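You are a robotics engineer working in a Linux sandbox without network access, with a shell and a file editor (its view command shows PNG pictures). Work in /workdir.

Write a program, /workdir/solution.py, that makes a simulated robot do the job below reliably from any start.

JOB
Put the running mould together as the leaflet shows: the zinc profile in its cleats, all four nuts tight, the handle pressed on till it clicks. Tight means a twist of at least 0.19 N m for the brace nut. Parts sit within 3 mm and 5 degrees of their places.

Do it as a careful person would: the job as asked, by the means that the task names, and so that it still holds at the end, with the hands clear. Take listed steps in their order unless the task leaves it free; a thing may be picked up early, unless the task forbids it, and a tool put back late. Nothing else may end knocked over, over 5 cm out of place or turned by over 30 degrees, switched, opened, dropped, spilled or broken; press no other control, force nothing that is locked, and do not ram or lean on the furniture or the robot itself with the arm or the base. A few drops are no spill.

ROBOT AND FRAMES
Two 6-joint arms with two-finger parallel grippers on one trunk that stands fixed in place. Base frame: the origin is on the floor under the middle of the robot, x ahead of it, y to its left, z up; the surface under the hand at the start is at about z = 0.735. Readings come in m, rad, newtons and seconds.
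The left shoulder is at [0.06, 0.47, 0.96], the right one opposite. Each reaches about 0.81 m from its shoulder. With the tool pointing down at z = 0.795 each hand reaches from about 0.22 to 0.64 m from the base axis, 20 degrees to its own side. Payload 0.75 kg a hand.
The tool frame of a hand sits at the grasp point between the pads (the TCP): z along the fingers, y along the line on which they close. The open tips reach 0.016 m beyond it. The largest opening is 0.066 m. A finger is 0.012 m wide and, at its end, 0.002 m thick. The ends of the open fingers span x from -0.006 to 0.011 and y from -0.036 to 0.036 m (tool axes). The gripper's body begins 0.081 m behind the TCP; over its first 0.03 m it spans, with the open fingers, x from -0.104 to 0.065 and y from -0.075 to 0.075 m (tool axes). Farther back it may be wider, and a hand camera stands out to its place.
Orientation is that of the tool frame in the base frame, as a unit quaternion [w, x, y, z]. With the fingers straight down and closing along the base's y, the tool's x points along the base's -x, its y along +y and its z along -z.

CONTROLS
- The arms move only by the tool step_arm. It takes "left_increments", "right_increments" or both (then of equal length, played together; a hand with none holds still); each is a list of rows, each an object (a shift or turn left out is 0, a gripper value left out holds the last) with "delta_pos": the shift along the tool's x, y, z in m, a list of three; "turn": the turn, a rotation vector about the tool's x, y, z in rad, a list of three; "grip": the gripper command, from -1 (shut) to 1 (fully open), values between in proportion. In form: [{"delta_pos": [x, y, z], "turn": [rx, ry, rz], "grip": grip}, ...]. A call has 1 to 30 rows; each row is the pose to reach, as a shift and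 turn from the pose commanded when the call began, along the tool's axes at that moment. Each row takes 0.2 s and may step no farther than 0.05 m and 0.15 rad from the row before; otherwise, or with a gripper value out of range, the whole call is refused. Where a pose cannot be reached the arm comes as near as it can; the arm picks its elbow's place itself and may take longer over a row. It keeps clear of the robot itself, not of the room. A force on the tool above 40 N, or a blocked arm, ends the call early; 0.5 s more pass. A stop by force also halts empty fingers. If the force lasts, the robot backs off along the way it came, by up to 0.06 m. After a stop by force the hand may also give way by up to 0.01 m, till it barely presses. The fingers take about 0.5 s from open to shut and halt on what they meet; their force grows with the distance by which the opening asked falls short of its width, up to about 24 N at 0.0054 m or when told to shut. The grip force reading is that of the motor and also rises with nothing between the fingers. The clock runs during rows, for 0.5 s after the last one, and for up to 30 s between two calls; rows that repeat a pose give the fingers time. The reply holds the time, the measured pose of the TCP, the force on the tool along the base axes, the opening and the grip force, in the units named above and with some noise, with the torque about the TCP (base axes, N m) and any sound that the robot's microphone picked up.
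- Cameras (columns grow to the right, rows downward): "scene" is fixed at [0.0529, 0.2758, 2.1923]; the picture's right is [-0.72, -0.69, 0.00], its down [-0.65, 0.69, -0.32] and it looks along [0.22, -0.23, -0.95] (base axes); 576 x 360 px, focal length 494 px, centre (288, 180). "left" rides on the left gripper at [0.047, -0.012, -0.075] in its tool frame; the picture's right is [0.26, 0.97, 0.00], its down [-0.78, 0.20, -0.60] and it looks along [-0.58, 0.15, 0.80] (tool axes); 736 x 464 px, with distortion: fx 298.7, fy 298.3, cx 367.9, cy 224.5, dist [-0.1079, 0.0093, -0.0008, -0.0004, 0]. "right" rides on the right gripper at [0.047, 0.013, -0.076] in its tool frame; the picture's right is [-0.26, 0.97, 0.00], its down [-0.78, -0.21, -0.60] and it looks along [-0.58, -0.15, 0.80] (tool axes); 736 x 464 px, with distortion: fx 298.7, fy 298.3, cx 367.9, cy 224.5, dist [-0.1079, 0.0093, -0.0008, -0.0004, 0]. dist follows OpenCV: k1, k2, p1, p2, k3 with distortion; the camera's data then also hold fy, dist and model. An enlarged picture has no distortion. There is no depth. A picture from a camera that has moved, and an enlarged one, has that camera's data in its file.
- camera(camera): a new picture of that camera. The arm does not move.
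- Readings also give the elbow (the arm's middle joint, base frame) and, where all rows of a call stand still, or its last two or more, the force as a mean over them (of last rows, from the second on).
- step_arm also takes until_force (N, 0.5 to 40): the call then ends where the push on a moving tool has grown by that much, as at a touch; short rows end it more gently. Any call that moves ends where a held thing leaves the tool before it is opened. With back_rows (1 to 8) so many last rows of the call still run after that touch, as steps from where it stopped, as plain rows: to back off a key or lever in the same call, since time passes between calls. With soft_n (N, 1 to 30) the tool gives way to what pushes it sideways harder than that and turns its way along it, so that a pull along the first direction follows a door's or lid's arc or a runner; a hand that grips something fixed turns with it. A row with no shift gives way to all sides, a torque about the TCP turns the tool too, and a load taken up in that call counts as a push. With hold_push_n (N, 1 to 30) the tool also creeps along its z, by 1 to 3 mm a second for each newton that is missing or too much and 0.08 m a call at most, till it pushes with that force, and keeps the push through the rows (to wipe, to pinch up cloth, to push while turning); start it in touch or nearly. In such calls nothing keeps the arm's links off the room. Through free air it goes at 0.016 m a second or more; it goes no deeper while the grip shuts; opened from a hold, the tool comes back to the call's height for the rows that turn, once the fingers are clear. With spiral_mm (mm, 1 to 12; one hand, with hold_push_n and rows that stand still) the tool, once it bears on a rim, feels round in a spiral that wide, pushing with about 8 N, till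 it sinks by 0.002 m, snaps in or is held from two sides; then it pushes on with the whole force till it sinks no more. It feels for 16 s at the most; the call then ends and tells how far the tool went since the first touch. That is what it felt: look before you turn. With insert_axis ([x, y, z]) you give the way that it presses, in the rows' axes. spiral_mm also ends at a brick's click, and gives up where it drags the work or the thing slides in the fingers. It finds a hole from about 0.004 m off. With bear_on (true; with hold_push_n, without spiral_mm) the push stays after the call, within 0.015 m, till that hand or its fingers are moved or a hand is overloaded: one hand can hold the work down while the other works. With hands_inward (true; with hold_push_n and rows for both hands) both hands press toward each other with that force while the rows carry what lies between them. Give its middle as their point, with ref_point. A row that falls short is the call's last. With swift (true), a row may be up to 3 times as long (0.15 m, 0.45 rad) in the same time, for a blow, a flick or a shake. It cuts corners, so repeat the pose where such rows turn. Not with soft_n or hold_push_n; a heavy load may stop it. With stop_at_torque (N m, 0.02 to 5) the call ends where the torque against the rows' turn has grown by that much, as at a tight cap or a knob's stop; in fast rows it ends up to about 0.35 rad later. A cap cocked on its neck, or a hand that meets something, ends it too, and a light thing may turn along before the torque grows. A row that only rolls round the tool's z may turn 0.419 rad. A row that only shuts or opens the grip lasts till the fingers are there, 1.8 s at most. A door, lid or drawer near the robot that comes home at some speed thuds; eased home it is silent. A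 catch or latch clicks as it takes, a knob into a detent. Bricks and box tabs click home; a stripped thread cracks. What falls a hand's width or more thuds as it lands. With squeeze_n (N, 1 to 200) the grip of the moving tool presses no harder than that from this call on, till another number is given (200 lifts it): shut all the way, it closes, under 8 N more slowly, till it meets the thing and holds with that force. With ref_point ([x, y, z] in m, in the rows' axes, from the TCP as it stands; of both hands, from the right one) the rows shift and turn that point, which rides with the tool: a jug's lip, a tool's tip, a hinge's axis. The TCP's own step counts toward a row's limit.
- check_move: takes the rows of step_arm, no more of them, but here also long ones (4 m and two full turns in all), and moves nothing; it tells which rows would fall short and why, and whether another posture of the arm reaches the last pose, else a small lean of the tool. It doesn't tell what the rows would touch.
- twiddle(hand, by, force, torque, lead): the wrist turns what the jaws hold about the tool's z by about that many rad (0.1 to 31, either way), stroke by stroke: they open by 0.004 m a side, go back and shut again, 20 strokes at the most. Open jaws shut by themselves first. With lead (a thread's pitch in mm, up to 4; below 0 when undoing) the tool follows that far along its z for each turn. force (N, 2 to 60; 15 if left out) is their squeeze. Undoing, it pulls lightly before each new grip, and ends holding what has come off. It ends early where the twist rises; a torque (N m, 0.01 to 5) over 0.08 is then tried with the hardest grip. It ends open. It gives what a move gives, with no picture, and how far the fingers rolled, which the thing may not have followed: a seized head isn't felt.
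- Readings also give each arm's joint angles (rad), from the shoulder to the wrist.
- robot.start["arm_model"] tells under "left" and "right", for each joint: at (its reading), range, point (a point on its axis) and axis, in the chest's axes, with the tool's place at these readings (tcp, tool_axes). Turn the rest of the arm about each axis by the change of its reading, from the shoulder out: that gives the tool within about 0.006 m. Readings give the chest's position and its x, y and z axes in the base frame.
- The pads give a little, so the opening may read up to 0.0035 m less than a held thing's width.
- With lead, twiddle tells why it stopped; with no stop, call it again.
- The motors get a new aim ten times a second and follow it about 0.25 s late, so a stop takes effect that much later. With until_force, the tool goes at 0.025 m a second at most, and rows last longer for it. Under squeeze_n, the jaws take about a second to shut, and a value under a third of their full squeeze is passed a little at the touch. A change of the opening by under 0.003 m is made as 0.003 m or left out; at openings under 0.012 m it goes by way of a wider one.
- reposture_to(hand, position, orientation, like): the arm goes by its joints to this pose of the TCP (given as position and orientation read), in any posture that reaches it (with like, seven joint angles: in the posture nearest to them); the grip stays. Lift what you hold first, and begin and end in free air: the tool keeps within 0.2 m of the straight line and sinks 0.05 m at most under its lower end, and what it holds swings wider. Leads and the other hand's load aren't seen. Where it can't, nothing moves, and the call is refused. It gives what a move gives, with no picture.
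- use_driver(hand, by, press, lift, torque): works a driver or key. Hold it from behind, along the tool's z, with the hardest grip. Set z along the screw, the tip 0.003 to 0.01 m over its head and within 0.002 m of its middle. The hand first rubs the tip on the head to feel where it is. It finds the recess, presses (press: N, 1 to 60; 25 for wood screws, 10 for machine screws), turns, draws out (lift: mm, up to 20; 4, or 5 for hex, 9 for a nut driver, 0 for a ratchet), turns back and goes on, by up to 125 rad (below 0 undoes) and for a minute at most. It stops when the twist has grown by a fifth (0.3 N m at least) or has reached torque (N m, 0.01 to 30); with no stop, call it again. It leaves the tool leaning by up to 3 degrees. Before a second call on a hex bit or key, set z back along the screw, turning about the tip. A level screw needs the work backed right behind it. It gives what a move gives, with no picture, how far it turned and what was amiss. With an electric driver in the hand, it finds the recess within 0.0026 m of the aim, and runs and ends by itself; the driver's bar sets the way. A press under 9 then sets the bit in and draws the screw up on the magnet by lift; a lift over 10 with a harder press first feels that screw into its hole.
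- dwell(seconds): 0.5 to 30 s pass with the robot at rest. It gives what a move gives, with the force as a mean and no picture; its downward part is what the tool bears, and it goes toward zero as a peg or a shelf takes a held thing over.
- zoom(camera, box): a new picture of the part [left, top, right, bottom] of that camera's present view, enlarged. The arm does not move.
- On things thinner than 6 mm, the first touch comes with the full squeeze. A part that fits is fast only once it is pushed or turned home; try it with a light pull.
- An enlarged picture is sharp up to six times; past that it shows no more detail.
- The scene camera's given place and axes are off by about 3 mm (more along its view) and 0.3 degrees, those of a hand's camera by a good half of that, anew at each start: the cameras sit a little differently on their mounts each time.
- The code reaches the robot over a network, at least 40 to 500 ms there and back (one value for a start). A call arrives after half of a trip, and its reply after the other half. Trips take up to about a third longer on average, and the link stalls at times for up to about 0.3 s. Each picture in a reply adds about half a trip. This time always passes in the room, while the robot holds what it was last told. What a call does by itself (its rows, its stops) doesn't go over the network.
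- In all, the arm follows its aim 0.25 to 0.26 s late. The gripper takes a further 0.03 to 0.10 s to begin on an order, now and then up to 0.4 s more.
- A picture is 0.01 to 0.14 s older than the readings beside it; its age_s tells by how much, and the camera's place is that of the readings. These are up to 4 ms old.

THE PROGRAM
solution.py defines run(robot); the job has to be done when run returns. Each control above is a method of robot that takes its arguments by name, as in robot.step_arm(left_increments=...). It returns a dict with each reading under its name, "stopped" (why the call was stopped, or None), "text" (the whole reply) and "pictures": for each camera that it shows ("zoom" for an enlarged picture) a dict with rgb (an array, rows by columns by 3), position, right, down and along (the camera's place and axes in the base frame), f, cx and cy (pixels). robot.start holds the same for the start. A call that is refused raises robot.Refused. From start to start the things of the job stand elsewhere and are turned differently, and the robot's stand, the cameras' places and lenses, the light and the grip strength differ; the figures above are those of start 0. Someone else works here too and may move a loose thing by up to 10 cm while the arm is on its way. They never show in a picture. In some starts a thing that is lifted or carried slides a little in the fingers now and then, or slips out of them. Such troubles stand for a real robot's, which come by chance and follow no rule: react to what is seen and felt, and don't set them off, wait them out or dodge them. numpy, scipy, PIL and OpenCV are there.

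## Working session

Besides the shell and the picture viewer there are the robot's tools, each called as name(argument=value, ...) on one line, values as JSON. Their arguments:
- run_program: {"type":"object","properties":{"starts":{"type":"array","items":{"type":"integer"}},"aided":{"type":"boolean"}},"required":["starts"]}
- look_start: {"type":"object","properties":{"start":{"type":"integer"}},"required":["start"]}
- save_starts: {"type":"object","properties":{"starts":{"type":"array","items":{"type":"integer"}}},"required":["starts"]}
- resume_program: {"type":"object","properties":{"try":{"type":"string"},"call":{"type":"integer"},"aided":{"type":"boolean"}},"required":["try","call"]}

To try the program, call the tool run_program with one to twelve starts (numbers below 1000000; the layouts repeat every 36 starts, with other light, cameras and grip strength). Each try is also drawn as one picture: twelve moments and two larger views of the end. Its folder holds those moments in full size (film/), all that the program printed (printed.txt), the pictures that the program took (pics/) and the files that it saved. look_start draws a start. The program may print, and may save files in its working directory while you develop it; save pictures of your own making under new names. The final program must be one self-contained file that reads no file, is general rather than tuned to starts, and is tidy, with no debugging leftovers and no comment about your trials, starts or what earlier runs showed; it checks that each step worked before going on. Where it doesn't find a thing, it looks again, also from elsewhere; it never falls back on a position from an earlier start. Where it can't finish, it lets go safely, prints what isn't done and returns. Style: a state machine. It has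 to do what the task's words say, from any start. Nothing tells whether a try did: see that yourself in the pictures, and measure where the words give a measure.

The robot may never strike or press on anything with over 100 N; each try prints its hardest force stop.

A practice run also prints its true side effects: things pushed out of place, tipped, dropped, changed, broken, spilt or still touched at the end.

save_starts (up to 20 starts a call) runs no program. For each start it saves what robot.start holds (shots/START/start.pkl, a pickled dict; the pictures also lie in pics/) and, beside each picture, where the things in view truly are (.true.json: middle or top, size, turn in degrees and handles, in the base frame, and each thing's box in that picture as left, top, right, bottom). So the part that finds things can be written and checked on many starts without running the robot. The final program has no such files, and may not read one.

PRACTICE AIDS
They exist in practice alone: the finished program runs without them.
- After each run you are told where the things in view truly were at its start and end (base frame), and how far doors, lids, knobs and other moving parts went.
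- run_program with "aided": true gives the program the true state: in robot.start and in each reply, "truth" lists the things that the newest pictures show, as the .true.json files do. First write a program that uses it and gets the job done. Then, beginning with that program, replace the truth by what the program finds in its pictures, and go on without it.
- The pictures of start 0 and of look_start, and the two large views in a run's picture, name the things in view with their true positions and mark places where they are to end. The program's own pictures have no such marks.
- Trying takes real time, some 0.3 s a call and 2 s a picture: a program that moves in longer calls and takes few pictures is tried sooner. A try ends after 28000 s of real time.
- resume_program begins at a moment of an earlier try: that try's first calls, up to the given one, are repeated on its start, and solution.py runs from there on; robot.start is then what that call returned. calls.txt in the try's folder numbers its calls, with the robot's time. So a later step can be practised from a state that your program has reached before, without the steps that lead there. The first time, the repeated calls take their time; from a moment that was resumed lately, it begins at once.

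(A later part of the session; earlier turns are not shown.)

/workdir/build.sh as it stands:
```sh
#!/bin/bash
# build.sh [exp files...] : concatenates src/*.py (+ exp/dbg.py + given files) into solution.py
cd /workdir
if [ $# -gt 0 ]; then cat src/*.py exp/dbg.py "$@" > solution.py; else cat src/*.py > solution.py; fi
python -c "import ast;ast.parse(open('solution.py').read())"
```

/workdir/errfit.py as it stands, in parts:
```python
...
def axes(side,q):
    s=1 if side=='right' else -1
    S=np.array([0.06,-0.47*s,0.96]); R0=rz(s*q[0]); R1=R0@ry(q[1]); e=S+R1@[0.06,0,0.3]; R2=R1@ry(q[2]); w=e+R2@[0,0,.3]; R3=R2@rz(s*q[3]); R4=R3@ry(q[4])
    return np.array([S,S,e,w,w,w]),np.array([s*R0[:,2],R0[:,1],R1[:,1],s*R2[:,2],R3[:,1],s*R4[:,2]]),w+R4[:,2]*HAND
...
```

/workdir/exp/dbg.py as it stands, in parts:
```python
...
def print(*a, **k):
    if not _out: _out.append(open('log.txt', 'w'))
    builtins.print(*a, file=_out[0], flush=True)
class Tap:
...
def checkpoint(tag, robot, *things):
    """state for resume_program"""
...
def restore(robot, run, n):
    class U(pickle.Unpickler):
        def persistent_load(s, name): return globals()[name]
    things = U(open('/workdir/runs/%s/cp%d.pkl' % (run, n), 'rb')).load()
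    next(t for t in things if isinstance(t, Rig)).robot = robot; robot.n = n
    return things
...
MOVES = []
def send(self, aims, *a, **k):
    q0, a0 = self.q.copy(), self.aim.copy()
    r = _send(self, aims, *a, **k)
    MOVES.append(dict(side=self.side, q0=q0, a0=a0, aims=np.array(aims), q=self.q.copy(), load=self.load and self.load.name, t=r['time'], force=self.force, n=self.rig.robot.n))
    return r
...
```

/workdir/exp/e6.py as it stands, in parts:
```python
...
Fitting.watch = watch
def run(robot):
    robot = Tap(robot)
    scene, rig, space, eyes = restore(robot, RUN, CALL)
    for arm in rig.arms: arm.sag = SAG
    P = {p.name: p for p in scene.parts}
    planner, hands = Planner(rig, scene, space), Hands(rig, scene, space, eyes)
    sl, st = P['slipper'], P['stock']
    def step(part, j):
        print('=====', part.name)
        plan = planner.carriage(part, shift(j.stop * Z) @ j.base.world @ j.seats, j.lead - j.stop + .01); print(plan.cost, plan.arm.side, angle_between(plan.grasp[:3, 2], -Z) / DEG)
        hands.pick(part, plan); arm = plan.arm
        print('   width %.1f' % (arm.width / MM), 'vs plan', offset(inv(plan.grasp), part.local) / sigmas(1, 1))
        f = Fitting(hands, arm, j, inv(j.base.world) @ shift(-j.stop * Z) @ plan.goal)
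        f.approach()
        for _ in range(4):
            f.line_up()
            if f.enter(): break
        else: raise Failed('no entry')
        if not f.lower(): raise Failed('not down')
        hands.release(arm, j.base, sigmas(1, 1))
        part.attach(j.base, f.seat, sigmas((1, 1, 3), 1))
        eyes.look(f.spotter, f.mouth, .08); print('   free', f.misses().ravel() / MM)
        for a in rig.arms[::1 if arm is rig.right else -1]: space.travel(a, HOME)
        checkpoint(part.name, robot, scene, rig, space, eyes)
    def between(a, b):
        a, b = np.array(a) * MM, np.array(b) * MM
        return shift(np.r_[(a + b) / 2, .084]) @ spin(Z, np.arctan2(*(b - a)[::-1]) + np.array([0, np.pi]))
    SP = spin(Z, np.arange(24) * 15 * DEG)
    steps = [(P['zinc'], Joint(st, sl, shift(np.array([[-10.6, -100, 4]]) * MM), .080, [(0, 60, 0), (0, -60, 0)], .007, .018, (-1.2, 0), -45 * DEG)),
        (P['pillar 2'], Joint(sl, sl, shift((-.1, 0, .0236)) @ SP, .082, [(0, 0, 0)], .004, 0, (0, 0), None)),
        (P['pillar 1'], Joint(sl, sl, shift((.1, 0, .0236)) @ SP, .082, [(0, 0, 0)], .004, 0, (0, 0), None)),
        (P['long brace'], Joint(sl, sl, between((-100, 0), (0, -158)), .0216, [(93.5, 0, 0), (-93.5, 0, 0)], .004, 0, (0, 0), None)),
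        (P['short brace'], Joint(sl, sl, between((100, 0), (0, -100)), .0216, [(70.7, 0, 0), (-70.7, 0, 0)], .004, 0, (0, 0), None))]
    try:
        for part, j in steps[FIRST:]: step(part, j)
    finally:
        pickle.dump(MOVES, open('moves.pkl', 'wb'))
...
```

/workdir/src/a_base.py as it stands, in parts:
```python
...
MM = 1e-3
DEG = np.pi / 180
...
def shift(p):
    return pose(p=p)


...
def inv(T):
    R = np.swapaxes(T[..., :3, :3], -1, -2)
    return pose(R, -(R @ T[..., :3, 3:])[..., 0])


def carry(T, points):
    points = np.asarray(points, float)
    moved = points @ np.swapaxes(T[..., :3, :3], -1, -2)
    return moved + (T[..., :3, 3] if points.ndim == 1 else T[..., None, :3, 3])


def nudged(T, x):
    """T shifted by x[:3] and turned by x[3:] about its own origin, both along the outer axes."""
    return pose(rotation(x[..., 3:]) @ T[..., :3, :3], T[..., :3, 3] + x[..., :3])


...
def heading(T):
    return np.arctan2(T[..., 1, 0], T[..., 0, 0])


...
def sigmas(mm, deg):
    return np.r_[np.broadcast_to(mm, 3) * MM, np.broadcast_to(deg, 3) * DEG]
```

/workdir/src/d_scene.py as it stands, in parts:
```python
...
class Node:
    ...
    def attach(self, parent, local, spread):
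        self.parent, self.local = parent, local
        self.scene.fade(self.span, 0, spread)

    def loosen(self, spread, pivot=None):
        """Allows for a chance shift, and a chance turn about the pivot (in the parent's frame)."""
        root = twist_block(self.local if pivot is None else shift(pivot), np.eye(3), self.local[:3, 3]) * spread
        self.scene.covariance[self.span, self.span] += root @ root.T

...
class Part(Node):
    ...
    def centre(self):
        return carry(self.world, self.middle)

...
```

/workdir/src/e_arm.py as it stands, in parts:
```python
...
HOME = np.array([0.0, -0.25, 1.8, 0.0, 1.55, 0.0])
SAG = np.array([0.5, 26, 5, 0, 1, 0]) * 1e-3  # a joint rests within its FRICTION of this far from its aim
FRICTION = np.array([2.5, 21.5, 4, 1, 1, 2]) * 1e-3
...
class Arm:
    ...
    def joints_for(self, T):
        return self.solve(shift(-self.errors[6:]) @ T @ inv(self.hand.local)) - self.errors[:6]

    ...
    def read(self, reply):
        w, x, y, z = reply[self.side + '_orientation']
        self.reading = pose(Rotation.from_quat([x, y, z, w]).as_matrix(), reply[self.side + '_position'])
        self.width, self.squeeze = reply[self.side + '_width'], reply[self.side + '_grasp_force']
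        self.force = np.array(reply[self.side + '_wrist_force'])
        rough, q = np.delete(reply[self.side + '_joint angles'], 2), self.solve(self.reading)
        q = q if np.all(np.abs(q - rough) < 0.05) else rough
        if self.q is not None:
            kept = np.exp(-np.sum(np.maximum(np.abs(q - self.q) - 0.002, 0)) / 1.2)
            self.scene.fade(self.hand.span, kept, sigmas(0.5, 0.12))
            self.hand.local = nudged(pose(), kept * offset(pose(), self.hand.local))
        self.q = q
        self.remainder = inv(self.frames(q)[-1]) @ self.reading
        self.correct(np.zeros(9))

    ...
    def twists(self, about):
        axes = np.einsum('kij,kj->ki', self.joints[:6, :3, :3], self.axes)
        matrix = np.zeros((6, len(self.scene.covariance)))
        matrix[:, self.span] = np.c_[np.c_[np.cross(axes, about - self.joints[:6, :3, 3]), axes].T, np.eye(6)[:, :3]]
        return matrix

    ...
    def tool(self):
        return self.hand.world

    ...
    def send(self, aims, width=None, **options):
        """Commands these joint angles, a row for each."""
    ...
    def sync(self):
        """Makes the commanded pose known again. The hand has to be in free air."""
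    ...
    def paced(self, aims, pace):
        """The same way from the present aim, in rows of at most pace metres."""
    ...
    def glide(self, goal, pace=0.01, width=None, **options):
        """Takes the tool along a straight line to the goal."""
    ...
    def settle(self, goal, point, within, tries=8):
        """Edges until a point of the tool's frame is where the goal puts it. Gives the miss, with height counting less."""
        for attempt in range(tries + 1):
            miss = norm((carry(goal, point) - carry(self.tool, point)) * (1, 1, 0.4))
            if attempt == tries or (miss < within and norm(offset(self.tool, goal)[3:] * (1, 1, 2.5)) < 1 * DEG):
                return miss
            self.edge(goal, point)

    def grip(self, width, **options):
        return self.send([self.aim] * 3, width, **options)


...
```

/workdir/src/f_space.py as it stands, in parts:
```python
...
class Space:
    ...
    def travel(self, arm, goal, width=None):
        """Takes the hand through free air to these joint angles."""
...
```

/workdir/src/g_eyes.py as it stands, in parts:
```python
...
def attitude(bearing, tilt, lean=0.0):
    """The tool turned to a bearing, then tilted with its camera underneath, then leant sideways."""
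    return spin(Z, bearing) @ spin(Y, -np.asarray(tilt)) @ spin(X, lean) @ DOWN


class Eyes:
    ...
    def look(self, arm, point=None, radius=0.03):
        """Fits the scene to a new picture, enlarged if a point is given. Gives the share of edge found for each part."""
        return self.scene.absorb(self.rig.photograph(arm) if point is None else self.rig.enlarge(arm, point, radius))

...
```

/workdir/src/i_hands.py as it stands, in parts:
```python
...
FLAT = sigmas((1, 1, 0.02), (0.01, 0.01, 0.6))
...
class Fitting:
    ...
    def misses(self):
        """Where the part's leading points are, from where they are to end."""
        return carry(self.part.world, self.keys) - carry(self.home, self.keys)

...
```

```bash
cd /workdir && grep -v '   pic ' runs/020_start0/log.txt | grep -v '^right_\|^chest\|elbow\|joint angles' | cut -c1-420
```

```text
0.1573228358960683 left 0.0
   width 24.3 vs plan [ 0.48  0.57 -0.33  0.04  2.01  0.5 ]
  approach 439 pic 6 pre [-0.94 -0.37 40.13] seen [-1.18 -0.5  39.78] turn [-1.01  2.26  0.01] q3 1.73 f [-1.9  4.2  0.2]
  line_up  442 pic 8 pre [-0.15 -0.83 19.88] seen [-0.28 -0.91 19.97] turn [-0.24  0.49 -0.12] q3 1.76 f [ 1.6 -1.1  3.1]
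  line_up  450 pic 10 pre [ 1.09 -0.48 15.43] seen [ 1.18 -0.46 15.61] turn [-0.45 -0.12 -0.07] q3 1.77 f [ 4.9 -8.6 -1. ]
  line_up  455 pic 12 pre [-0.04 -0.35 15.1 ] seen [-0.04 -0.26 15.18] turn [-0.51 -0.16 -0.08] q3 1.78 f [ 4.1 -8.1 -2.3]
  enter    458 pic 14 pre [ 0.02  0.02 15.07] seen [ 0.05  0.19 15.19] turn [-0.6  -0.42 -0.09] q3 1.78 f [ 2.4 -6.3 -1.4]
  enter    461 pic 16 pre [-1.39  2.35 11.75] seen [-1.43  2.45 11.42] turn [-0.32 -0.22  0.37] q3 1.79 f [ 0.2 -0.7  6.3]
  enter    464 pic 18 pre [-1.33  2.25 11.32] seen [-1.38  2.33 11.37] turn [-0.38 -0.11  0.39] q3 1.79 f [-4.4  7.9  8.1]
  enter    467 pic 20 pre [-1.11  1.47 11.16] seen [-1.13  1.58 11.4 ] turn [-0.42  0.02  0.31] q3 1.79 f [-4.   9.8  8.2]
  enter    470 pic 22 pre [ 0.09 -0.38  8.81] seen [-0.03 -0.39  8.32] turn [-0.6  -0.18 -0.01] q3 1.78 f [-1.8  4.2  0.9]
True
  run      473 pic 24 pre [-0.33 -0.28  6.08] seen [-0.12 -0.34  6.2 ] turn [-0.53  0.24 -0.07] q3 1.78 f [-1.7  5.3  2.9]
  run      476 pic 26 pre [-0.07 -0.53  6.04] seen [-0.05 -0.47  6.19] turn [-0.44  0.28  0.04] q3 1.78 f [-2.7  5.8  6.5]
  run      479 pic 28 pre [ 0.01 -0.56  6.13] seen [-0.04 -0.43  6.17] turn [-0.29  0.25  0.02] q3 1.78 f [-2.4  6.4  6.4]
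  run      482 pic 30 pre [-0.01 -0.51  6.25] seen [-0.11 -0.4   6.1 ] turn [-0.36  0.2   0.24] q3 1.78 f [ 2.5 -3.  15.9]
CHECKPOINT nut on 482
time: 806.3
left_position: [0.2576, 0.1131, 0.8703]
left_orientation: [-0.042, 0.945, -0.325, 0.009]
left_wrist_force: [-0.5, 1.8, -0.9]
left_mean force: [-0.38, 2.06, -0.48]
left_moment: [-0.23, -0.03, 0.0]
left_width: 0.0387
left_grasp_force: 0.0
fingers rolled: 6.475
strokes: 9
  nut [[ 0.12 -0.47  5.13]] tool [ 0.31  0.02 22.17] q [ 1.1   0.35  1.76 -0.08  1.09 -2.66] slipper [354.37 107.84 744.32] 0.02770310863314744
time: 861.0
left_position: [0.2567, 0.1137, 0.8702]
left_orientation: [-0.043, 0.948, -0.315, 0.008]
left_wrist_force: [-0.1, -1.6, -0.6]
left_mean force: [1.52, -2.75, 0.29]
left_moment: [0.02, -0.08, -0.02]
left_width: 0.0606
left_grasp_force: 0.0
fingers rolled: 12.566
strokes: 5
  nut [[ 0.19 -0.72  3.08]] tool [ 0.24  0.61 22.06] q [ 1.1   0.35  1.76 -0.08  1.09 -2.64] slipper [353.65 108.63 744.28] -0.19257260134586002
   [487] STOPPED twiddle: the grip shut on nothing
time: 910.7
left_position: [0.258, 0.1113, 0.8724]
left_orientation: [0.007, 0.374, 0.927, 0.041]
left_wrist_force: [-1.2, 3.9, 0.6]
left_mean force: [-1.58, 3.7, 0.18]
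left_moment: [-0.17, -0.06, 0.01]
left_width: 0.0
left_grasp_force: 10.7
fingers rolled: 6.283
strokes: 3
stopped: the grip shut on nothing
  nut [[-0.91 -1.    2.44]] tool [-4.11 -5.05 24.17] q [ 1.1   0.35  1.75 -0.08  1.09  0.37] slipper [348.17 106.61 744.27] 1.742315280056399
   [489] STOPPED twiddle: the jaws are shut, and hold nothing
time: 913.8
left_position: [0.258, 0.1111, 0.8724]
left_orientation: [0.007, 0.374, 0.927, 0.041]
left_wrist_force: [-1.8, 3.7, -0.5]
left_mean force: [-1.11, 3.1, 0.19]
left_moment: [-0.15, -0.02, 0.0]
left_width: 0.0
left_grasp_force: 11.0
fingers rolled: 0.0
strokes: 0
stopped: the jaws are shut, and hold nothing
  nut [[-0.91 -1.22  2.21]] tool [-4.95 -4.61 24.17] q [ 1.1   0.35  1.75 -0.08  1.09  0.37] slipper [347.61 107.53 744.25] 1.9531022194068257
   [491] STOPPED twiddle: the jaws are shut, and hold nothing
time: 916.9
left_position: [0.2579, 0.111, 0.8723]
left_orientation: [0.007, 0.374, 0.927, 0.042]
left_wrist_force: [-0.8, 2.1, 0.7]
left_mean force: [-0.76, 2.58, 0.27]
left_moment: [-0.13, -0.02, -0.02]
left_width: 0.0
left_grasp_force: 10.6
fingers rolled: 0.0
strokes: 0
stopped: the jaws are shut, and hold nothing
  nut [[-0.27 -1.49  1.61]] tool [-6.26 -3.65 24.06] q [ 1.1   0.35  1.75 -0.08  1.09  0.37] slipper [346.78 108.76 744.23] 1.8578913303356868
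```

```bash
cd /workdir && python - <<'E'
s=open('src/e_arm.py').read()
s=s.replace("""        self.force = np.array(reply[self.side + '_wrist_force'])
""","""        self.force, self.moment = np.array(reply[self.side + '_wrist_force']), np.array(reply[self.side + '_moment'])
""")
open('src/e_arm.py','w').write(s)
s=open('exp/e6.py').read()
head=s[:s.index('def run(robot)')]
open('exp/e8.py','w').write(head+'''
def run(robot):
    robot = Tap(robot)
    scene, rig, space, eyes, hands, f = restore(robot, '020_start0', 482)
    P = {p.name: p for p in scene.parts}
    sl = P['slipper']; arm = f.arm; part = f.part
    part.attach(sl, inv(sl.world) @ part.world, sigmas(.3, 1)); arm.load = None
    way = -arm.axes[5, 2] * -1
    def roll(to, width=None, step=.4, **k):
        n = int(np.ceil(abs(to - arm.aim[5]) / step))
        aims = np.tile(arm.aim, (n + 2, 1)); aims[:n, 5] = np.linspace(arm.aim[5], to, n + 1)[1:]; aims[n:, 5] = to
        r = arm.send(aims, width, **k)
        print('    roll to %.2f q6 %.3f lag %.3f mz %.3f f' % (to, arm.q[5], arm.q[5] - to, arm.moment[2]), arm.force, 'w %.1f' % (arm.width / MM), 't', r['time'], r['stopped'])
        return r
    def show():
        part.loosen(sigmas((.3, .3, 1), 1)); sl.loosen(FLAT)
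        eyes.look(f.spotter, f.mouth, .04); eyes.look(arm)
        print('  nut', f.misses() / MM, 'tool', carry(inv(f.home), carry(arm.tool, (0, 0, .009))) / MM, 'tilt', arm.tool[:2, 2] / DEG, 'slipper', sl.place / MM, '%.2f' % (heading(sl.world) / DEG), robot.n)
    for k in range(10):
        arm.grip(.036)
        roll(-way * 2.6)
        show()
        goal = arm.tool.copy(); goal = nudged(goal, np.r_[np.zeros(3), np.cross(goal[:3, 2], -Z)]); goal[:3, 3] += carry(part.world, (0, 0, .0105)) - carry(goal, (0, 0, .009))
        print('  settle', arm.settle(goal, np.array((0, 0, .009)), .5 * MM, 3) / MM)
        if k == 5: checkpoint('nearly', robot, scene, rig, space, eyes, hands, f)
        arm.grip(0)
        for to in (-1.3, 0, 1.3, 2.6):
            r = roll(way * to, stop_at_torque=.15)
            if r['stopped']: break
        if r['stopped']: print(r['text']); break
    show()
    print([t for t in robot.truth if 'nut' in t['name']])
''')
E
./build.sh exp/e8.py
```

```text
(no output)
```

resume_program(try="020_start0", call=482, aided=true)

```text
start 0: the program ran to its end; ended at 888 s after 92 calls; force stops 0; side effects: horse nut0 is still touched; picture: runs/021_start0/film.png
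truly, at the start (base frame, m): stock middle [0.486, -0.36, 0.797], turned -90.0 degrees; zinc profile middle [0.406, -0.335, 0.795], turned -90.0 degrees; pillar middle [0.566, 0.154, 0.774], turned 8.0 degrees; long brace middle [0.495, 0.26, 0.757], turned -89.0 degrees; pillar middle [0.286, 0.266, 0.774], turned -19.0 degrees; short brace middle [0.435, 0.26, 0.757], turned -92.0 degrees; brace nut middle [0.335, 0.403, 0.752], turned 45.0 degrees; brace nut middle [0.435, 0.391, 0.752], turned -119.0 degrees; brace nut middle [0.491, -0.201, 0.752], turned -119.0 degrees; brace nut middle [0.231, -0.48, 0.752], turned 125.0 degrees; red handle middle [0.358, -0.35, 0.758], turned 2.0 degrees; slipper middle [0.395, 0.03, 0.797], turned -90.0 degrees; running mould work board middle [0.4, -0.04, 0.749], turned -90.0 degrees; leaflet middle [0.742, -0.078, 0.868], turned -93.0 degrees
truly, at the end (base frame, m): stock middle [0.336, 0.03, 0.797], turned -103.0 degrees; zinc profile middle [0.322, 0.003, 0.8], turned -103.0 degrees; pillar middle [0.452, 0.075, 0.798], turned 24.0 degrees; long brace middle [0.29, 0.031, 0.834], turned -70.0 degrees; pillar middle [0.258, 0.12, 0.798], turned -148.0 degrees; short brace middle [0.393, 0.037, 0.834], turned 32.0 degrees; brace nut middle [0.258, 0.12, 0.847], turned 155.0 degrees; brace nut middle [0.435, 0.391, 0.752], turned -119.0 degrees; brace nut middle [0.491, -0.201, 0.752], turned -119.0 degrees; brace nut middle [0.231, -0.48, 0.752], turned 125.0 degrees; red handle middle [0.358, -0.351, 0.758], turned 2.0 degrees; slipper middle [0.355, 0.098, 0.797], turned -103.0 degrees; running mould work board middle [0.4, -0.04, 0.749], turned -90.0 degrees
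```

```bash
cd /workdir && grep -v '   pic ' runs/021_start0/log.txt | grep -v '^right_\|^chest\|elbow\|joint angles' | cut -c1-620
```

```text
    roll to 2.60 q6 2.593 lag -0.007 mz -0.020 f [-1.4  0.7  2.5] w 36.3 t 739.6 None
  nut [[-0.   -0.35  6.16]] tool [ 4.07 -1.22 13.66] tilt [1.4 1.1] slipper [356.21 107.54 744.43] -0.21 486
  settle 1.0735070459060154
    roll to 1.30 q6 1.300 lag 0.000 mz 0.040 f [-3.6  7.5  0.4] w 24.3 t 748.4 None
    roll to -0.00 q6 0.005 lag 0.005 mz 0.060 f [-2.4  3.8  0.2] w 24.3 t 750.4 None
    roll to -1.30 q6 -1.292 lag 0.008 mz 0.060 f [-3.1  4.  -0.3] w 24.3 t 752.4 None
    roll to -2.60 q6 -2.600 lag -0.000 mz 0.030 f [-3.9  6.6 -0.2] w 24.3 t 754.5 None
    roll to 2.60 q6 2.599 lag -0.001 mz 0.000 f [-1.   2.   0.6] w 36.3 t 760.0 None
  nut [[-0.34 -0.19  5.24]] tool [-0.87  0.36 16.17] tilt [ 0.24 -0.2 ] slipper [355.78 108.33 744.43] -0.13 498
  settle 0.8814121405673854
    roll to 1.30 q6 1.311 lag 0.011 mz 0.110 f [-0.2  0.5  4.5] w 25.8 t 768.4 None
    roll to -0.00 q6 -0.000 lag -0.000 mz 0.040 f [-1.7  3.1  1.7] w 25.8 t 770.4 None
    roll to -1.30 q6 -1.293 lag 0.007 mz 0.060 f [-1.1  2.4  0.8] w 25.8 t 772.5 None
    roll to -2.60 q6 -2.589 lag 0.011 mz 0.070 f [ 0.5 -1.3  3.3] w 25.8 t 774.5 None
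    roll to 2.60 q6 2.601 lag 0.001 mz 0.010 f [0.3 0.9 1.4] w 35.7 t 780.0 None
  nut [[-0.41 -0.22  4.41]] tool [ 0.79  0.44 12.21] tilt [-0.37  1.14] slipper [355.7  108.85 744.36] -0.45 510
  settle 1.25477998212716
    roll to 1.30 q6 1.309 lag 0.009 mz 0.110 f [ 3.7 -7.5 -0.1] w 24.3 t 788.7 None
    roll to -0.00 q6 -0.003 lag -0.003 mz 0.040 f [ 2.5 -3.5  0.1] w 24.3 t 790.7 None
    roll to -1.30 q6 -1.289 lag 0.011 mz 0.060 f [ 2.7 -2.4  0.1] w 24.3 t 792.7 None
    roll to -2.60 q6 -2.592 lag 0.008 mz 0.030 f [ 4.  -6.8  0.4] w 24.3 t 794.8 None
    roll to 2.60 q6 2.592 lag -0.008 mz 0.010 f [ 1.1 -2.8 -1.7] w 36.3 t 800.2 None
  nut [[-0.59 -0.02  3.38]] tool [-1.39  0.75 18.3 ] tilt [ 0.34 -0.19] slipper [354.85 110.95 744.3 ] -1.21 522
  settle 1.1112813712934368
    roll to 1.30 q6 1.305 lag 0.005 mz 0.040 f [ 1.5 -4.4  0. ] w 25.8 t 808.5 None
    roll to -0.00 q6 -0.003 lag -0.003 mz 0.060 f [-0.4 -1.2  0. ] w 25.8 t 810.5 None
    roll to -1.30 q6 -1.303 lag -0.003 mz 0.030 f [-0.4 -2.  -0.6] w 25.8 t 812.5 None
    roll to -2.60 q6 -2.590 lag 0.010 mz 0.040 f [ 2.  -2.8  0.2] w 25.8 t 814.5 None
    roll to 2.60 q6 2.598 lag -0.002 mz -0.020 f [ 0.4  0.1 -2.4] w 35.7 t 819.8 None
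  nut [[-0.67 -0.12  2.19]] tool [-0.15  1.33 14.01] tilt [ 0.73 -0.84] slipper [355.18 112.6  744.19] -1.70 534
  settle 0.714145022868338
    roll to 1.30 q6 1.307 lag 0.007 mz 0.060 f [ 0.9 -2.1  0.7] w 25.8 t 828.9 None
    roll to -0.00 q6 0.003 lag 0.003 mz 0.030 f [ 1.3 -3.  -0.3] w 24.3 t 830.9 None
    roll to -1.30 q6 -1.295 lag 0.005 mz 0.000 f [ 1.1 -0.7  0.2] w 24.3 t 832.9 None
    roll to -2.60 q6 -2.595 lag 0.005 mz 0.030 f [ 1.9 -2.8 -0.1] w 24.3 t 834.9 None
    roll to 2.60 q6 2.590 lag -0.010 mz -0.060 f [ 1.7 -3.   0.5] w 36.3 t 840.4 None
  nut [[-0.61 -0.15  1.41]] tool [-0.5   1.02 12.13] tilt [ 0.58 -1.44] slipper [355.02 113.82 744.12] -2.08 546
  settle 0.493741981951662
CHECKPOINT nearly 549
    roll to 1.30 q6 1.309 lag 0.009 mz 0.030 f [-3.   1.9 -0.2] w 25.8 t 848.6 None
    roll to -0.00 q6 0.009 lag 0.009 mz 0.050 f [-3.5  4.  -0.4] w 25.8 t 850.6 None
    roll to -1.30 q6 -1.300 lag -0.000 mz -0.020 f [-3.6  4.   0.1] w 25.8 t 852.6 None
    roll to -2.60 q6 -2.593 lag 0.007 mz 0.050 f [-2.8  3.6  1.2] w 25.8 t 854.6 None
    roll to 2.60 q6 2.602 lag 0.002 mz 0.010 f [-0.1 -0.8  1.4] w 36.0 t 859.9 None
  nut [[-0.54 -0.11  0.55]] tool [ 1.11  1.27 10.79] tilt [-0.15  0.09] slipper [357.19 113.35 744.07] -2.38 558
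  settle 0.41566626342722457
    roll to 1.30 q6 1.309 lag 0.009 mz 0.020 f [-0.1 -0.7  0.9] w 25.5 t 866.1 None
    roll to -0.00 q6 0.008 lag 0.008 mz 0.040 f [-0.4 -1.9  1.5] w 25.5 t 868.1 None
    roll to -1.30 q6 -1.294 lag 0.006 mz 0.040 f [-0.9  0.3  1.3] w 24.3 t 870.1 None
    roll to -2.60 q6 -2.584 lag 0.016 mz 0.080 f [ 0.  -3.2  3.5] w 24.3 t 872.1 None
    roll to 2.60 q6 2.595 lag -0.005 mz -0.060 f [-1.2  0.7 -0.2] w 36.3 t 877.4 None
  nut [[-0.63 -0.19 -0.11]] tool [0.68 0.31 9.55] tilt [-0.37  0.25] slipper [357.79 114.09 744.03] -2.80 568
  settle 0.461690281914214
    roll to 1.30 q6 1.308 lag 0.008 mz 0.000 f [-0.3  1.7  0.4] w 25.8 t 882.6 None
    roll to -0.00 q6 0.012 lag 0.012 mz 0.120 f [-0.4  0.8  0.9] w 25.8 t 885.0 None
   [572] STOPPED step_arm: stopped in row 4 (left hand): the torque grew by the amount asked; the commanded pose is now the measured one
    roll to -1.30 q6 -0.529 lag 0.771 mz -0.230 f [ 0.5 -2.  -1.4] w 24.3 t 886.5 stopped in row 4 (left hand): the torque grew by the amount asked; the commanded pose is now the measured one
time: 886.5
left_position: [0.2626, 0.1242, 0.8566]
left_orientation: [-0.014, 0.72, 0.694, 0.021]
left_wrist_force: [0.5, -2.0, -1.4]
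left_moment: [-0.03, 0.05, -0.23]
left_width: 0.0243
left_grasp_force: 23.9
left joints allow a turn about the tool's z of: [2.443, -3.491]
stopped in row 4 (left hand): the torque grew by the amount asked; the commanded pose is now the measured one
  nut [[-0.49 -0.29 -0.07]] tool [ 0.03 -0.13  9.  ] tilt [-0.53  0.3 ] slipper [358.81 113.65 744.05] -2.83 574
[{'name': 'brace nut', 'centre': [0.258, 0.12, 0.847], 'size': [0.027, 0.027, 0.016], 'yaw': 155.0, 'tilt': 0, 'foot_top_z': [0.839, 0.855]}, {'name': 'brace nut', 'centre': [0.435, 0.391, 0.752], 'size': [0.027, 0.027, 0.016], 'yaw': -119.0, 'tilt': 0, 'foot_top_z': [0.744, 0.76]}, {'name': 'brace nut', 'centre': [0.491, -0.201, 0.752], 'size': [0.027, 0.027, 0.016], 'yaw': -119.0, 'tilt': 0, 'foot_top_z': [0.744, 0.76]}, {'name': 'brace nut', 'centre': [0.231, -0.48, 0.752], 'size': [0.027, 0.027, 0.016], 'yaw': 125.0, 'tilt': 0, 'foot_top_z': [0.744, 0.76]}]
```

```bash
cd /workdir && python - <<'E'
s=open('exp/dbg.py').read()
s=s.replace("force=self.force, n=","force=self.force, moment=self.moment, stopped=r['stopped'], J=self.twists(self.reading[:3, 3])[:, self.span][:, :6], n=")
open('exp/dbg.py','w').write(s)
s=open('exp/e6.py').read()
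head=s[:s.index('def run(robot)')]
open('exp/e8.py','w').write(head+'''
def run(robot):
    robot = Tap(robot)
    scene, rig, space, eyes = restore(robot, '019_start0', 423)
    rng = np.random.default_rng(0)
    for arm, p in ((rig.left, (.4, .4, 1.0)), (rig.right, (.45, -.25, 1.0))):
        space.travel(arm, arm.joints_for(shift(p) @ attitude(.3, 0)))
        base = arm.aim.copy()
        for k in range(40):
            arm.send([base + rng.normal(size=6) * .02] * 2)
        space.travel(arm, HOME)
    pickle.dump(MOVES, open('moves.pkl', 'wb'))
''')
E
./build.sh exp/e8.py
```

```text
(no output)
```

resume_program(try="019_start0", call=423, aided=true)

```text
start 0: the program ran to its end; ended at 773 s after 84 calls; force stops 0; side effects: none; picture: runs/022_start0/film.png
truly, at the start (base frame, m): stock middle [0.486, -0.36, 0.797], turned -90.0 degrees; zinc profile middle [0.406, -0.335, 0.795], turned -90.0 degrees; pillar middle [0.566, 0.154, 0.774], turned 8.0 degrees; long brace middle [0.495, 0.26, 0.757], turned -89.0 degrees; pillar middle [0.286, 0.266, 0.774], turned -19.0 degrees; short brace middle [0.435, 0.26, 0.757], turned -92.0 degrees; brace nut middle [0.335, 0.403, 0.752], turned 45.0 degrees; brace nut middle [0.435, 0.391, 0.752], turned -119.0 degrees; brace nut middle [0.491, -0.201, 0.752], turned -119.0 degrees; brace nut middle [0.231, -0.48, 0.752], turned 125.0 degrees; red handle middle [0.358, -0.35, 0.758], turned 2.0 degrees; slipper middle [0.395, 0.03, 0.797], turned -90.0 degrees; running mould work board middle [0.4, -0.04, 0.749], turned -90.0 degrees; leaflet middle [0.742, -0.078, 0.868], turned -93.0 degrees
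truly, at the end (base frame, m): stock middle [0.352, 0.04, 0.797], turned -90.0 degrees; zinc profile middle [0.345, 0.01, 0.8], turned -89.0 degrees; pillar middle [0.456, 0.109, 0.798], turned 37.0 degrees; long brace middle [0.306, 0.03, 0.834], turned -58.0 degrees; pillar middle [0.256, 0.109, 0.798], turned -136.0 degrees; short brace middle [0.405, 0.06, 0.834], turned 46.0 degrees; brace nut middle [0.335, 0.403, 0.752], turned 45.0 degrees; brace nut middle [0.435, 0.391, 0.752], turned -119.0 degrees; brace nut middle [0.491, -0.201, 0.752], turned -119.0 degrees; brace nut middle [0.231, -0.48, 0.752], turned 125.0 degrees; red handle middle [0.358, -0.351, 0.758], turned 2.0 degrees
```

```bash
cd /workdir && cat > kfit.py <<'E'
import pickle,sys,numpy as np
np.set_printoptions(precision=3,suppress=True,linewidth=170)
M=pickle.load(open(f'runs/{sys.argv[1]}/moves.pkl','rb'))
for side in('left','right'):
    m=[x for x in M if x['side']==side and not x['stopped'] and len(x['aims'])<=3]
    lag=np.array([x['q']-x['aims'][-1] for x in m]); tau=np.array([x['J'].T@np.r_[x['force'],x['moment']] for x in m])
    print(side,len(m))
    for k in range(6):
        A=np.c_[lag[:,k],np.ones(len(m))]; c=np.linalg.lstsq(A,tau[:,k],rcond=None)[0]
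        print(k,'K %.1f c %.3f zero at %.1f mrad; res %.3f; lag mean %.1f sd %.1f; tau sd %.3f'%(c[0],c[1],-c[1]/c[0]*1e3,(A@c-tau[:,k]).std(),lag[:,k].mean()*1e3,lag[:,k].std()*1e3,tau[:,k].std()))
E
python kfit.py 022_start0
```

```text
left 40
0 K 28.2 c 0.017 zero at -0.6 mrad; res 0.194; lag mean -0.7 sd 4.2; tau sd 0.228
1 K 19.5 c -0.072 zero at 3.7 mrad; res 0.669; lag mean 20.2 sd 13.8; tau sd 0.721
2 K 216.2 c -1.107 zero at 5.1 mrad; res 0.980; lag mean 5.1 sd 6.9; tau sd 1.783
3 K 4.4 c 0.002 zero at -0.4 mrad; res 0.135; lag mean 1.0 sd 3.3; tau sd 0.136
4 K 16.5 c -0.174 zero at 10.6 mrad; res 1.029; lag mean -0.4 sd 4.0; tau sd 1.031
5 K 3.6 c -0.001 zero at 0.4 mrad; res 0.042; lag mean -0.5 sd 5.3; tau sd 0.046
right 40
0 K 48.9 c -0.025 zero at 0.5 mrad; res 0.248; lag mean -0.0 sd 3.6; tau sd 0.304
1 K 13.3 c -0.015 zero at 1.1 mrad; res 0.945; lag mean 19.9 sd 15.7; tau sd 0.967
2 K 193.2 c -1.420 zero at 7.4 mrad; res 1.226; lag mean 7.5 sd 8.3; tau sd 2.024
3 K 12.9 c -0.001 zero at 0.1 mrad; res 0.151; lag mean 0.2 sd 3.2; tau sd 0.157
4 K 17.9 c -0.087 zero at 4.9 mrad; res 1.342; lag mean 0.3 sd 4.8; tau sd 1.345
5 K 1.7 c 0.013 zero at -7.3 mrad; res 0.038; lag mean -0.8 sd 3.6; tau sd 0.039
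```

```bash
cd /workdir && python - <<'E'
s=open('exp/e6.py').read()
head=s[:s.index('def run(robot)')]
open('exp/e8.py','w').write(head+'''
STIFFNESS = np.array([80, 80, 80, 10, 10, 10.])
def run(robot):
    robot = Tap(robot)
    scene, rig, space, eyes, hands, f = restore(robot, '021_start0', 549)
    P = {p.name: p for p in scene.parts}
    sl = P['slipper']; arm = f.arm; part = f.part
    way = arm.axes[5, 2]
    def state(tag):
        print('   ', tag, 'q6 %.3f lag' % arm.q[5], (arm.q - arm.aim) * 1e3, 'm', arm.moment, 'f', arm.force, 'w %.1f' % (arm.width / MM), 'tool', carry(inv(f.home), carry(arm.tool, (0, 0, .009))) / MM, 'tilt', arm.tool[:2, 2] / DEG)
    def roll(to, width=None, step=.4, **k):
        n = int(np.ceil(abs(to - arm.aim[5]) / step))
        aims = np.tile(arm.aim, (n + 2, 1)); aims[:n, 5] = np.linspace(arm.aim[5], to, n + 1)[1:]; aims[n:, 5] = to
        r = arm.send(aims, width, **k); state('roll')
        if 'sound' in r['text']: print(r['text'])
        return r
    def show():
        part.loosen(sigmas((.3, .3, 1), 1)); sl.loosen(sigmas((3, 3, .02), (.01, .01, 3)), part.place)
        eyes.look(f.spotter); eyes.look(f.spotter, f.mouth, .04)
        print('  nut', f.misses() / MM, 'slipper', sl.place / MM, '%.2f' % (heading(sl.world) / DEG), robot.n, [(t['name'], t['yaw']) for t in robot.truth if t['name'] == 'slipper' or 'nut' in t['name'] and t['centre'][2] > .8])
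    def press(F):
        J = arm.twists(arm.tool[:3, 3])[:3, arm.span][:, :6]
        tau = J.T @ (0, 0, -F)
        aim = arm.q - arm.sag + tau / STIFFNESS + np.tanh(tau / .5) * FRICTION
        aim[[0, 3, 5]] = arm.aim[[0, 3, 5]]
        arm.send(arm.paced([aim], .02) + [aim] * 2); state('press %g' % F)
    arm.grip(0); roll(way * 0); roll(way * 2.6); arm.grip(.036); roll(0); roll(-way * 2.6)
    goal = arm.tool.copy(); goal = nudged(goal, np.r_[np.zeros(3), np.cross(goal[:3, 2], -Z)]); show(); goal[:3, 3] += carry(part.world, (0, 0, .0115)) - carry(goal, (0, 0, .009))
    arm.settle(goal, np.array((0, 0, .009)), .5 * MM, 4)
    arm.grip(0); roll(0); roll(way * 2.6); arm.grip(.036); roll(0); roll(-way * 2.6); show()
    goal = arm.tool.copy(); goal = nudged(goal, np.r_[np.zeros(3), np.cross(goal[:3, 2], -Z)]); goal[:3, 3] += carry(part.world, (0, 0, .0115)) - carry(goal, (0, 0, .009))
    arm.settle(goal, np.array((0, 0, .009)), .5 * MM, 4)
    arm.grip(0)
    for F in (2, 5, 10, 15): press(F)
    show()
    checkpoint('pressed', robot, scene, rig, space, eyes, hands, f)
    hard = 0
    while hard < 14 and way * arm.aim[5] < 2.6:
        roll(arm.aim[5] + way * (.06 if hard else .15))
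        if hard or abs(arm.moment[2]) > .09: hard += 1; show()
    pickle.dump(MOVES, open('moves.pkl', 'wb'))
''')
E
./build.sh exp/e8.py
```

```text
(no output)
```

resume_program(try="021_start0", call=549, aided=true)

```text
start 0: the program ran to its end; ended at 933 s after 73 calls; force stops 1, the hardest at 54 N; side effects: horse brace0 is still touched; horse nut0 is still touched; picture: runs/023_start0/film.png
truly, at the start (base frame, m): stock middle [0.486, -0.36, 0.797], turned -90.0 degrees; zinc profile middle [0.406, -0.335, 0.795], turned -90.0 degrees; pillar middle [0.566, 0.154, 0.774], turned 8.0 degrees; long brace middle [0.495, 0.26, 0.757], turned -89.0 degrees; pillar middle [0.286, 0.266, 0.774], turned -19.0 degrees; short brace middle [0.435, 0.26, 0.757], turned -92.0 degrees; brace nut middle [0.335, 0.403, 0.752], turned 45.0 degrees; brace nut middle [0.435, 0.391, 0.752], turned -119.0 degrees; brace nut middle [0.491, -0.201, 0.752], turned -119.0 degrees; brace nut middle [0.231, -0.48, 0.752], turned 125.0 degrees; red handle middle [0.358, -0.35, 0.758], turned 2.0 degrees; slipper middle [0.395, 0.03, 0.797], turned -90.0 degrees; running mould work board middle [0.4, -0.04, 0.749], turned -90.0 degrees; leaflet middle [0.742, -0.078, 0.868], turned -93.0 degrees
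truly, at the end (base frame, m): stock middle [0.345, 0.045, 0.797], turned -92.0 degrees; zinc profile middle [0.338, 0.016, 0.8], turned -91.0 degrees; pillar middle [0.451, 0.11, 0.798], turned 33.0 degrees; long brace middle [0.298, 0.038, 0.834], turned -60.0 degrees; pillar middle [0.251, 0.12, 0.798], turned -139.0 degrees; short brace middle [0.399, 0.063, 0.834], turned 43.0 degrees; brace nut middle [0.252, 0.12, 0.847], turned -122.0 degrees; brace nut middle [0.435, 0.391, 0.752], turned -119.0 degrees; brace nut middle [0.491, -0.201, 0.752], turned -119.0 degrees; brace nut middle [0.231, -0.48, 0.752], turned 125.0 degrees; red handle middle [0.358, -0.351, 0.758], turned 2.0 degrees; slipper middle [0.352, 0.115, 0.797], turned -93.0 degrees; running mould work board middle [0.4, -0.04, 0.749], turned -90.0 degrees
```

```bash
cd /workdir && grep -v '   pic ' runs/023_start0/log.txt | grep -v '^right_\|^chest\|elbow\|joint angles' | cut -c1-260
```

```text
    roll q6 0.013 lag [ 1.99  8.36  4.81  0.4   1.35 12.96] m [ 0.04 -0.08  0.11] f [-4.2  3.   0. ] w 25.8 tool [-0.75  0.69 10.74] tilt [-0.48  0.07]
    roll q6 -2.596 lag [ 0.16 11.52  0.95  0.67  4.8   4.15] m [0.24 0.01 0.06] f [ 0.4 -0.8  1.5] w 25.8 tool [-1.27  0.29 10.39] tilt [-0.53  0.22]
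    roll q6 0.000 lag [-0.19 11.53  2.12 -1.94  1.66  0.37] m [0.12 0.1  0.03] f [-0.2 -1.3  1.2] w 36.0 tool [-1.76 -0.15 10.08] tilt [-0.36  0.18]
    roll q6 2.587 lag [ -1.46  12.07   1.54   3.68   2.41 -13.21] m [-0.08 -0.09 -0.05] f [-1.9  3.6 -0.3] w 36.0 tool [-1.54  0.27 10.01] tilt [-0.62  0.08]
  nut [[-0.36 -0.35  0.82]] slipper [356.62 112.16 744.26] -2.18 557 [('brace nut', -127.0), ('slipper', -92.0)]
    roll q6 0.006 lag [-1.11 12.45  6.29 -2.09  1.19  5.57] m [ 0.04 -0.11 -0.01] f [-3.4  6.1  0.5] w 24.3 tool [ 0.5   1.2  13.01] tilt [-0.37  0.69]
    roll q6 -2.600 lag [-1.77 14.09  3.59  1.12  3.66  0.12] m [ 0.07 -0.11  0.04] f [-2.6  4.4  0.3] w 24.3 tool [ 0.38  1.62 13.03] tilt [-0.55  0.68]
    roll q6 -0.004 lag [-0.93 13.72  2.13 -1.44  1.16 -3.56] m [-0.17 -0.02  0.01] f [-0.9  2.5 -0.3] w 36.3 tool [-0.64  2.05 13.54] tilt [-0.32  0.53]
    roll q6 2.600 lag [-0.87 13.78  2.06 -1.32  1.93  0.17] m [0.05 0.05 0.02] f [-0.7  0.6  1.3] w 36.3 tool [-0.49  2.02 13.53] tilt [-0.34  0.56]
  nut [[-0.42 -0.44  0.14]] slipper [352.97 112.25 744.49] -1.92 569 [('brace nut', -55.0), ('slipper', -92.0)]
    press 2 q6 2.605 lag [ 2.45 -5.06 -2.47 -1.35 -3.2   2.15] m [ 0.   -0.13  0.04] f [-1.8  1.1  9.8] w 25.8 tool [ 1.16 -0.61 11.34] tilt [-0.67  1.39]
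    press 5 q6 2.604 lag [  1.86 -13.24 -12.73  -3.49  -1.37   1.47] m [0.06 0.06 0.05] f [ 4.3 -5.9 15.9] w 24.3 tool [ 1.7  -1.65  7.88] tilt [-0.82  1.87]
    press 10 q6 2.606 lag [  1.58 -43.64 -24.91  -5.89  -2.78   2.7 ] m [-0.17 -0.15  0.03] f [ 5.9 -7.6 33.3] w 24.3 tool [ 1.69 -2.27  5.77] tilt [-0.73  1.96]
   [578] STOPPED step_arm: stopped in row 3 (left hand): the force on the tool passed its limit at 54 N (the readings are from after the stop); the commanded pose is now the measured one
    press 15 q6 2.603 lag [ 0.5 26.   5.   0.   1.   0. ] m [-0.31 -0.41 -0.02] f [-1.6  0.4  3.5] w 24.3 tool [ 1.74 -1.84  5.51] tilt [-0.81  1.72]
  nut [[-0.34 -0.28  0.11]] slipper [352.47 112.37 744.67] -2.14 580 [('brace nut', -70.0), ('slipper', -92.0)]
CHECKPOINT pressed 580
    roll q6 2.478 lag [ 0.04 25.87  3.78 -0.71  5.27 24.99] m [-0.21 -0.28  0.26] f [-2.1  2.9  0.8] w 24.3 tool [ 1.35 -2.16  5.65] tilt [-0.86  1.88]
  nut [[ 0.44 -0.09  0.31]] slipper [351.79 112.34 744.69] -2.24 583 [('brace nut', -77.0), ('slipper', -92.0)]
    roll q6 2.407 lag [-0.27 26.3   2.68 -0.71  6.12 13.39] m [ 0.06 -0.17  0.17] f [-0.5  0.6  0.8] w 24.3 tool [ 0.49 -2.5   5.78] tilt [-0.86  1.89]
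  nut [[0.78 0.02 0.26]] slipper [351.7  112.35 744.65] -2.29 586 [('brace nut', -81.0), ('slipper', -92.0)]
    roll q6 2.344 lag [-0.26 25.59  4.17 -0.81  3.78 10.68] m [ 0.14 -0.13  0.15] f [ 1.3 -3.3  1.5] w 24.3 tool [ 0.31 -2.53  5.79] tilt [-0.81  1.81]
  nut [[0.88 0.25 0.18]] slipper [351.72 112.41 744.64] -2.29 589 [('brace nut', -85.0), ('slipper', -92.0)]
    roll q6 2.287 lag [-0.58 24.96  5.14 -0.62  2.08 14.24] m [ 0.11 -0.05  0.13] f [ 0.6 -2.7  2.4] w 24.3 tool [ 0.18 -2.58  5.86] tilt [-0.78  1.74]
  nut [[ 1.06  0.65 -0.03]] slipper [351.74 112.46 744.65] -2.29 592 [('brace nut', -88.0), ('slipper', -92.0)]
    roll q6 2.223 lag [-0.65 25.29  4.62 -0.44  2.84 10.21] m [ 0.17 -0.03  0.12] f [ 1.  -2.3  2.3] w 24.3 tool [ 0.16 -2.57  5.89] tilt [-0.8   1.77]
  nut [[ 0.99  0.89 -0.15]] slipper [351.75 112.42 744.69] -2.30 595 [('brace nut', -91.0), ('slipper', -92.0)]
    roll q6 2.169 lag [ 0.2  24.65  5.67 -2.45  1.34 15.51] m [ 0.14 -0.06  0.11] f [ 0.4 -2.   2.5] w 24.3 tool [ 0.17 -2.64  5.88] tilt [-0.68  1.76]
  nut [[ 1.    0.88 -0.18]] slipper [351.78 112.41 744.72] -2.32 598 [('brace nut', -95.0), ('slipper', -92.0)]
    roll q6 2.100 lag [-0.75 23.83  6.89 -0.3  -0.55  7.17] m [ 0.1  -0.1   0.11] f [-0.3  1.   0.4] w 24.3 tool [ 0.15 -2.61  5.89] tilt [-0.73  1.63]
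  nut [[ 1.13  1.12 -0.23]] slipper [351.87 112.44 744.73] -2.34 601 [('brace nut', -98.0), ('slipper', -93.0)]
    roll q6 2.047 lag [-0.04 24.9   5.63 -2.14  0.59 14.18] m [ 0.2  -0.03  0.15] f [ 1.3 -3.5  1.9] w 24.3 tool [ 0.05 -2.51  5.79] tilt [-0.68  1.72]
  nut [[ 1.    1.06 -0.31]] slipper [351.9  112.31 744.79] -2.32 604 [('brace nut', -102.0), ('slipper', -93.0)]
    roll q6 1.982 lag [-0.13 24.86  5.32 -2.19  1.61  8.77] m [-0.28 -0.29  0.06] f [-2.1  3.3 -0.3] w 24.3 tool [ 0.22 -2.73  5.84] tilt [-0.7   1.76]
  nut [[ 0.96  1.02 -0.21]] slipper [351.92 112.44 744.82] -2.40 607 [('brace nut', -105.0), ('slipper', -93.0)]
    roll q6 1.925 lag [-0.49 25.32  4.61 -2.1   2.85 11.85] m [ 0.13 -0.08  0.1 ] f [-0.3 -1.8  0. ] w 24.3 tool [ 0.08 -2.65  5.82] tilt [-0.73  1.81]
  nut [[ 0.8   1.04 -0.32]] slipper [351.93 112.37 744.83] -2.41 610 [('brace nut', -109.0), ('slipper', -93.0)]
    roll q6 1.864 lag [-0.65 23.77  7.4  -1.86 -1.46 10.69] m [ 0.13 -0.07  0.15] f [ 0.8 -1.9  2.8] w 24.3 tool [ 0.07 -2.69  5.73] tilt [-0.65  1.65]
  nut [[ 0.76  0.93 -0.35]] slipper [351.94 112.29 744.81] -2.44 613 [('brace nut', -112.0), ('slipper', -93.0)]
    roll q6 1.799 lag [-0.55 24.27  6.63 -2.05 -0.3   6.21] m [ 0.13 -0.11  0.12] f [ 1.  -1.6  1. ] w 24.3 tool [ 0.08 -2.72  5.78] tilt [-0.67  1.69]
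  nut [[ 0.62  0.92 -0.42]] slipper [351.96 112.35 744.8 ] -2.47 616 [('brace nut', -116.0), ('slipper', -93.0)]
    roll q6 1.744 lag [-0.65 24.51  5.9  -2.05  1.36 11.02] m [-0.11  0.01  0.11] f [-1.1 -0.4  0.4] w 24.3 tool [ 0.09 -2.71  5.9 ] tilt [-0.7   1.75]
  nut [[ 0.44  1.07 -0.56]] slipper [351.94 112.41 744.81] -2.54 619 [('brace nut', -119.0), ('slipper', -93.0)]
    roll q6 1.688 lag [ 0.42 24.94  5.29 -4.48  2.34 14.5 ] m [ 0.14 -0.06  0.06] f [ 1.5 -1.7  0.7] w 24.3 tool [-0.   -2.59  5.89] tilt [-0.62  1.85]
  nut [[ 0.17  1.45 -0.79]] slipper [351.95 112.43 744.82] -2.55 622 [('brace nut', -122.0), ('slipper', -93.0)]
```

```bash
cd /workdir && python - <<'E'
s=open('exp/e8.py').read()
s=s.replace("restore(robot, '021_start0', 549)","restore(robot, '023_start0', 580)")
s=s[:s.index("    arm.grip(0); roll(way * 0)")]
s=s.replace("STIFFNESS = np.array([80, 80, 80, 10, 10, 10.])","STIFFNESS = np.array([200, 200, 200, 10, 10, 10.])")
s+='''    def centre(z=.0105):
        goal = arm.tool.copy(); goal = nudged(goal, np.r_[np.zeros(3), np.cross(goal[:3, 2], -Z)]); goal[:3, 3] += carry(part.world, (0, 0, z)) - carry(goal, (0, 0, .009))
        return goal
    arm.grip(.04); arm.glide(shift(.04 * Z) @ arm.tool); arm.sync(); arm.sag = SAG; show(); eyes.look(arm)
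    arm.glide(centre(.014)); arm.settle(centre(), np.array((0, 0, .009)), .5 * MM, 6)
    arm.grip(0); roll(arm.aim[5] + way * 1.4); show()
    checkpoint('close', robot, scene, rig, space, eyes, hands, f)
    for k in range(22):
        roll(arm.aim[5] + way * .06)
        ms = [arm.moment[2]]
        for _ in range(3): arm.send([arm.aim]); ms.append(arm.moment[2])
        eyes.look(f.spotter); print('  mz', ms, [(t['name'], t['yaw']) for t in robot.truth if t['name'] == 'slipper' or 'nut' in t['name'] and t['centre'][2] > .8])
'''
open('exp/e8.py','w').write(s)
E
./build.sh exp/e8.py
```

```text
(no output)
```

resume_program(try="023_start0", call=580, aided=true)

```text
start 0: the program ran to its end; ended at 1030 s after 127 calls; force stops 1, the hardest at 54 N; side effects: horse nut0 is still touched; picture: runs/024_start0/film.png
truly, at the start (base frame, m): stock middle [0.486, -0.36, 0.797], turned -90.0 degrees; zinc profile middle [0.406, -0.335, 0.795], turned -90.0 degrees; pillar middle [0.566, 0.154, 0.774], turned 8.0 degrees; long brace middle [0.495, 0.26, 0.757], turned -89.0 degrees; pillar middle [0.286, 0.266, 0.774], turned -19.0 degrees; short brace middle [0.435, 0.26, 0.757], turned -92.0 degrees; brace nut middle [0.335, 0.403, 0.752], turned 45.0 degrees; brace nut middle [0.435, 0.391, 0.752], turned -119.0 degrees; brace nut middle [0.491, -0.201, 0.752], turned -119.0 degrees; brace nut middle [0.231, -0.48, 0.752], turned 125.0 degrees; red handle middle [0.358, -0.35, 0.758], turned 2.0 degrees; slipper middle [0.395, 0.03, 0.797], turned -90.0 degrees; running mould work board middle [0.4, -0.04, 0.749], turned -90.0 degrees; leaflet middle [0.742, -0.078, 0.868], turned -93.0 degrees
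truly, at the end (base frame, m): stock middle [0.35, 0.04, 0.797], turned -93.0 degrees; zinc profile middle [0.342, 0.011, 0.8], turned -93.0 degrees; pillar middle [0.458, 0.104, 0.798], turned 33.0 degrees; long brace middle [0.305, 0.033, 0.834], turned -61.0 degrees; pillar middle [0.259, 0.115, 0.798], turned -139.0 degrees; short brace middle [0.406, 0.057, 0.834], turned 42.0 degrees; brace nut middle [0.259, 0.115, 0.847], turned 160.0 degrees; brace nut middle [0.435, 0.391, 0.752], turned -119.0 degrees; brace nut middle [0.491, -0.201, 0.752], turned -119.0 degrees; brace nut middle [0.231, -0.48, 0.752], turned 125.0 degrees; red handle middle [0.359, -0.351, 0.758], turned 2.0 degrees; slipper middle [0.359, 0.109, 0.797], turned -93.0 degrees; running mould work board middle [0.4, -0.04, 0.749], turned -90.0 degrees
```

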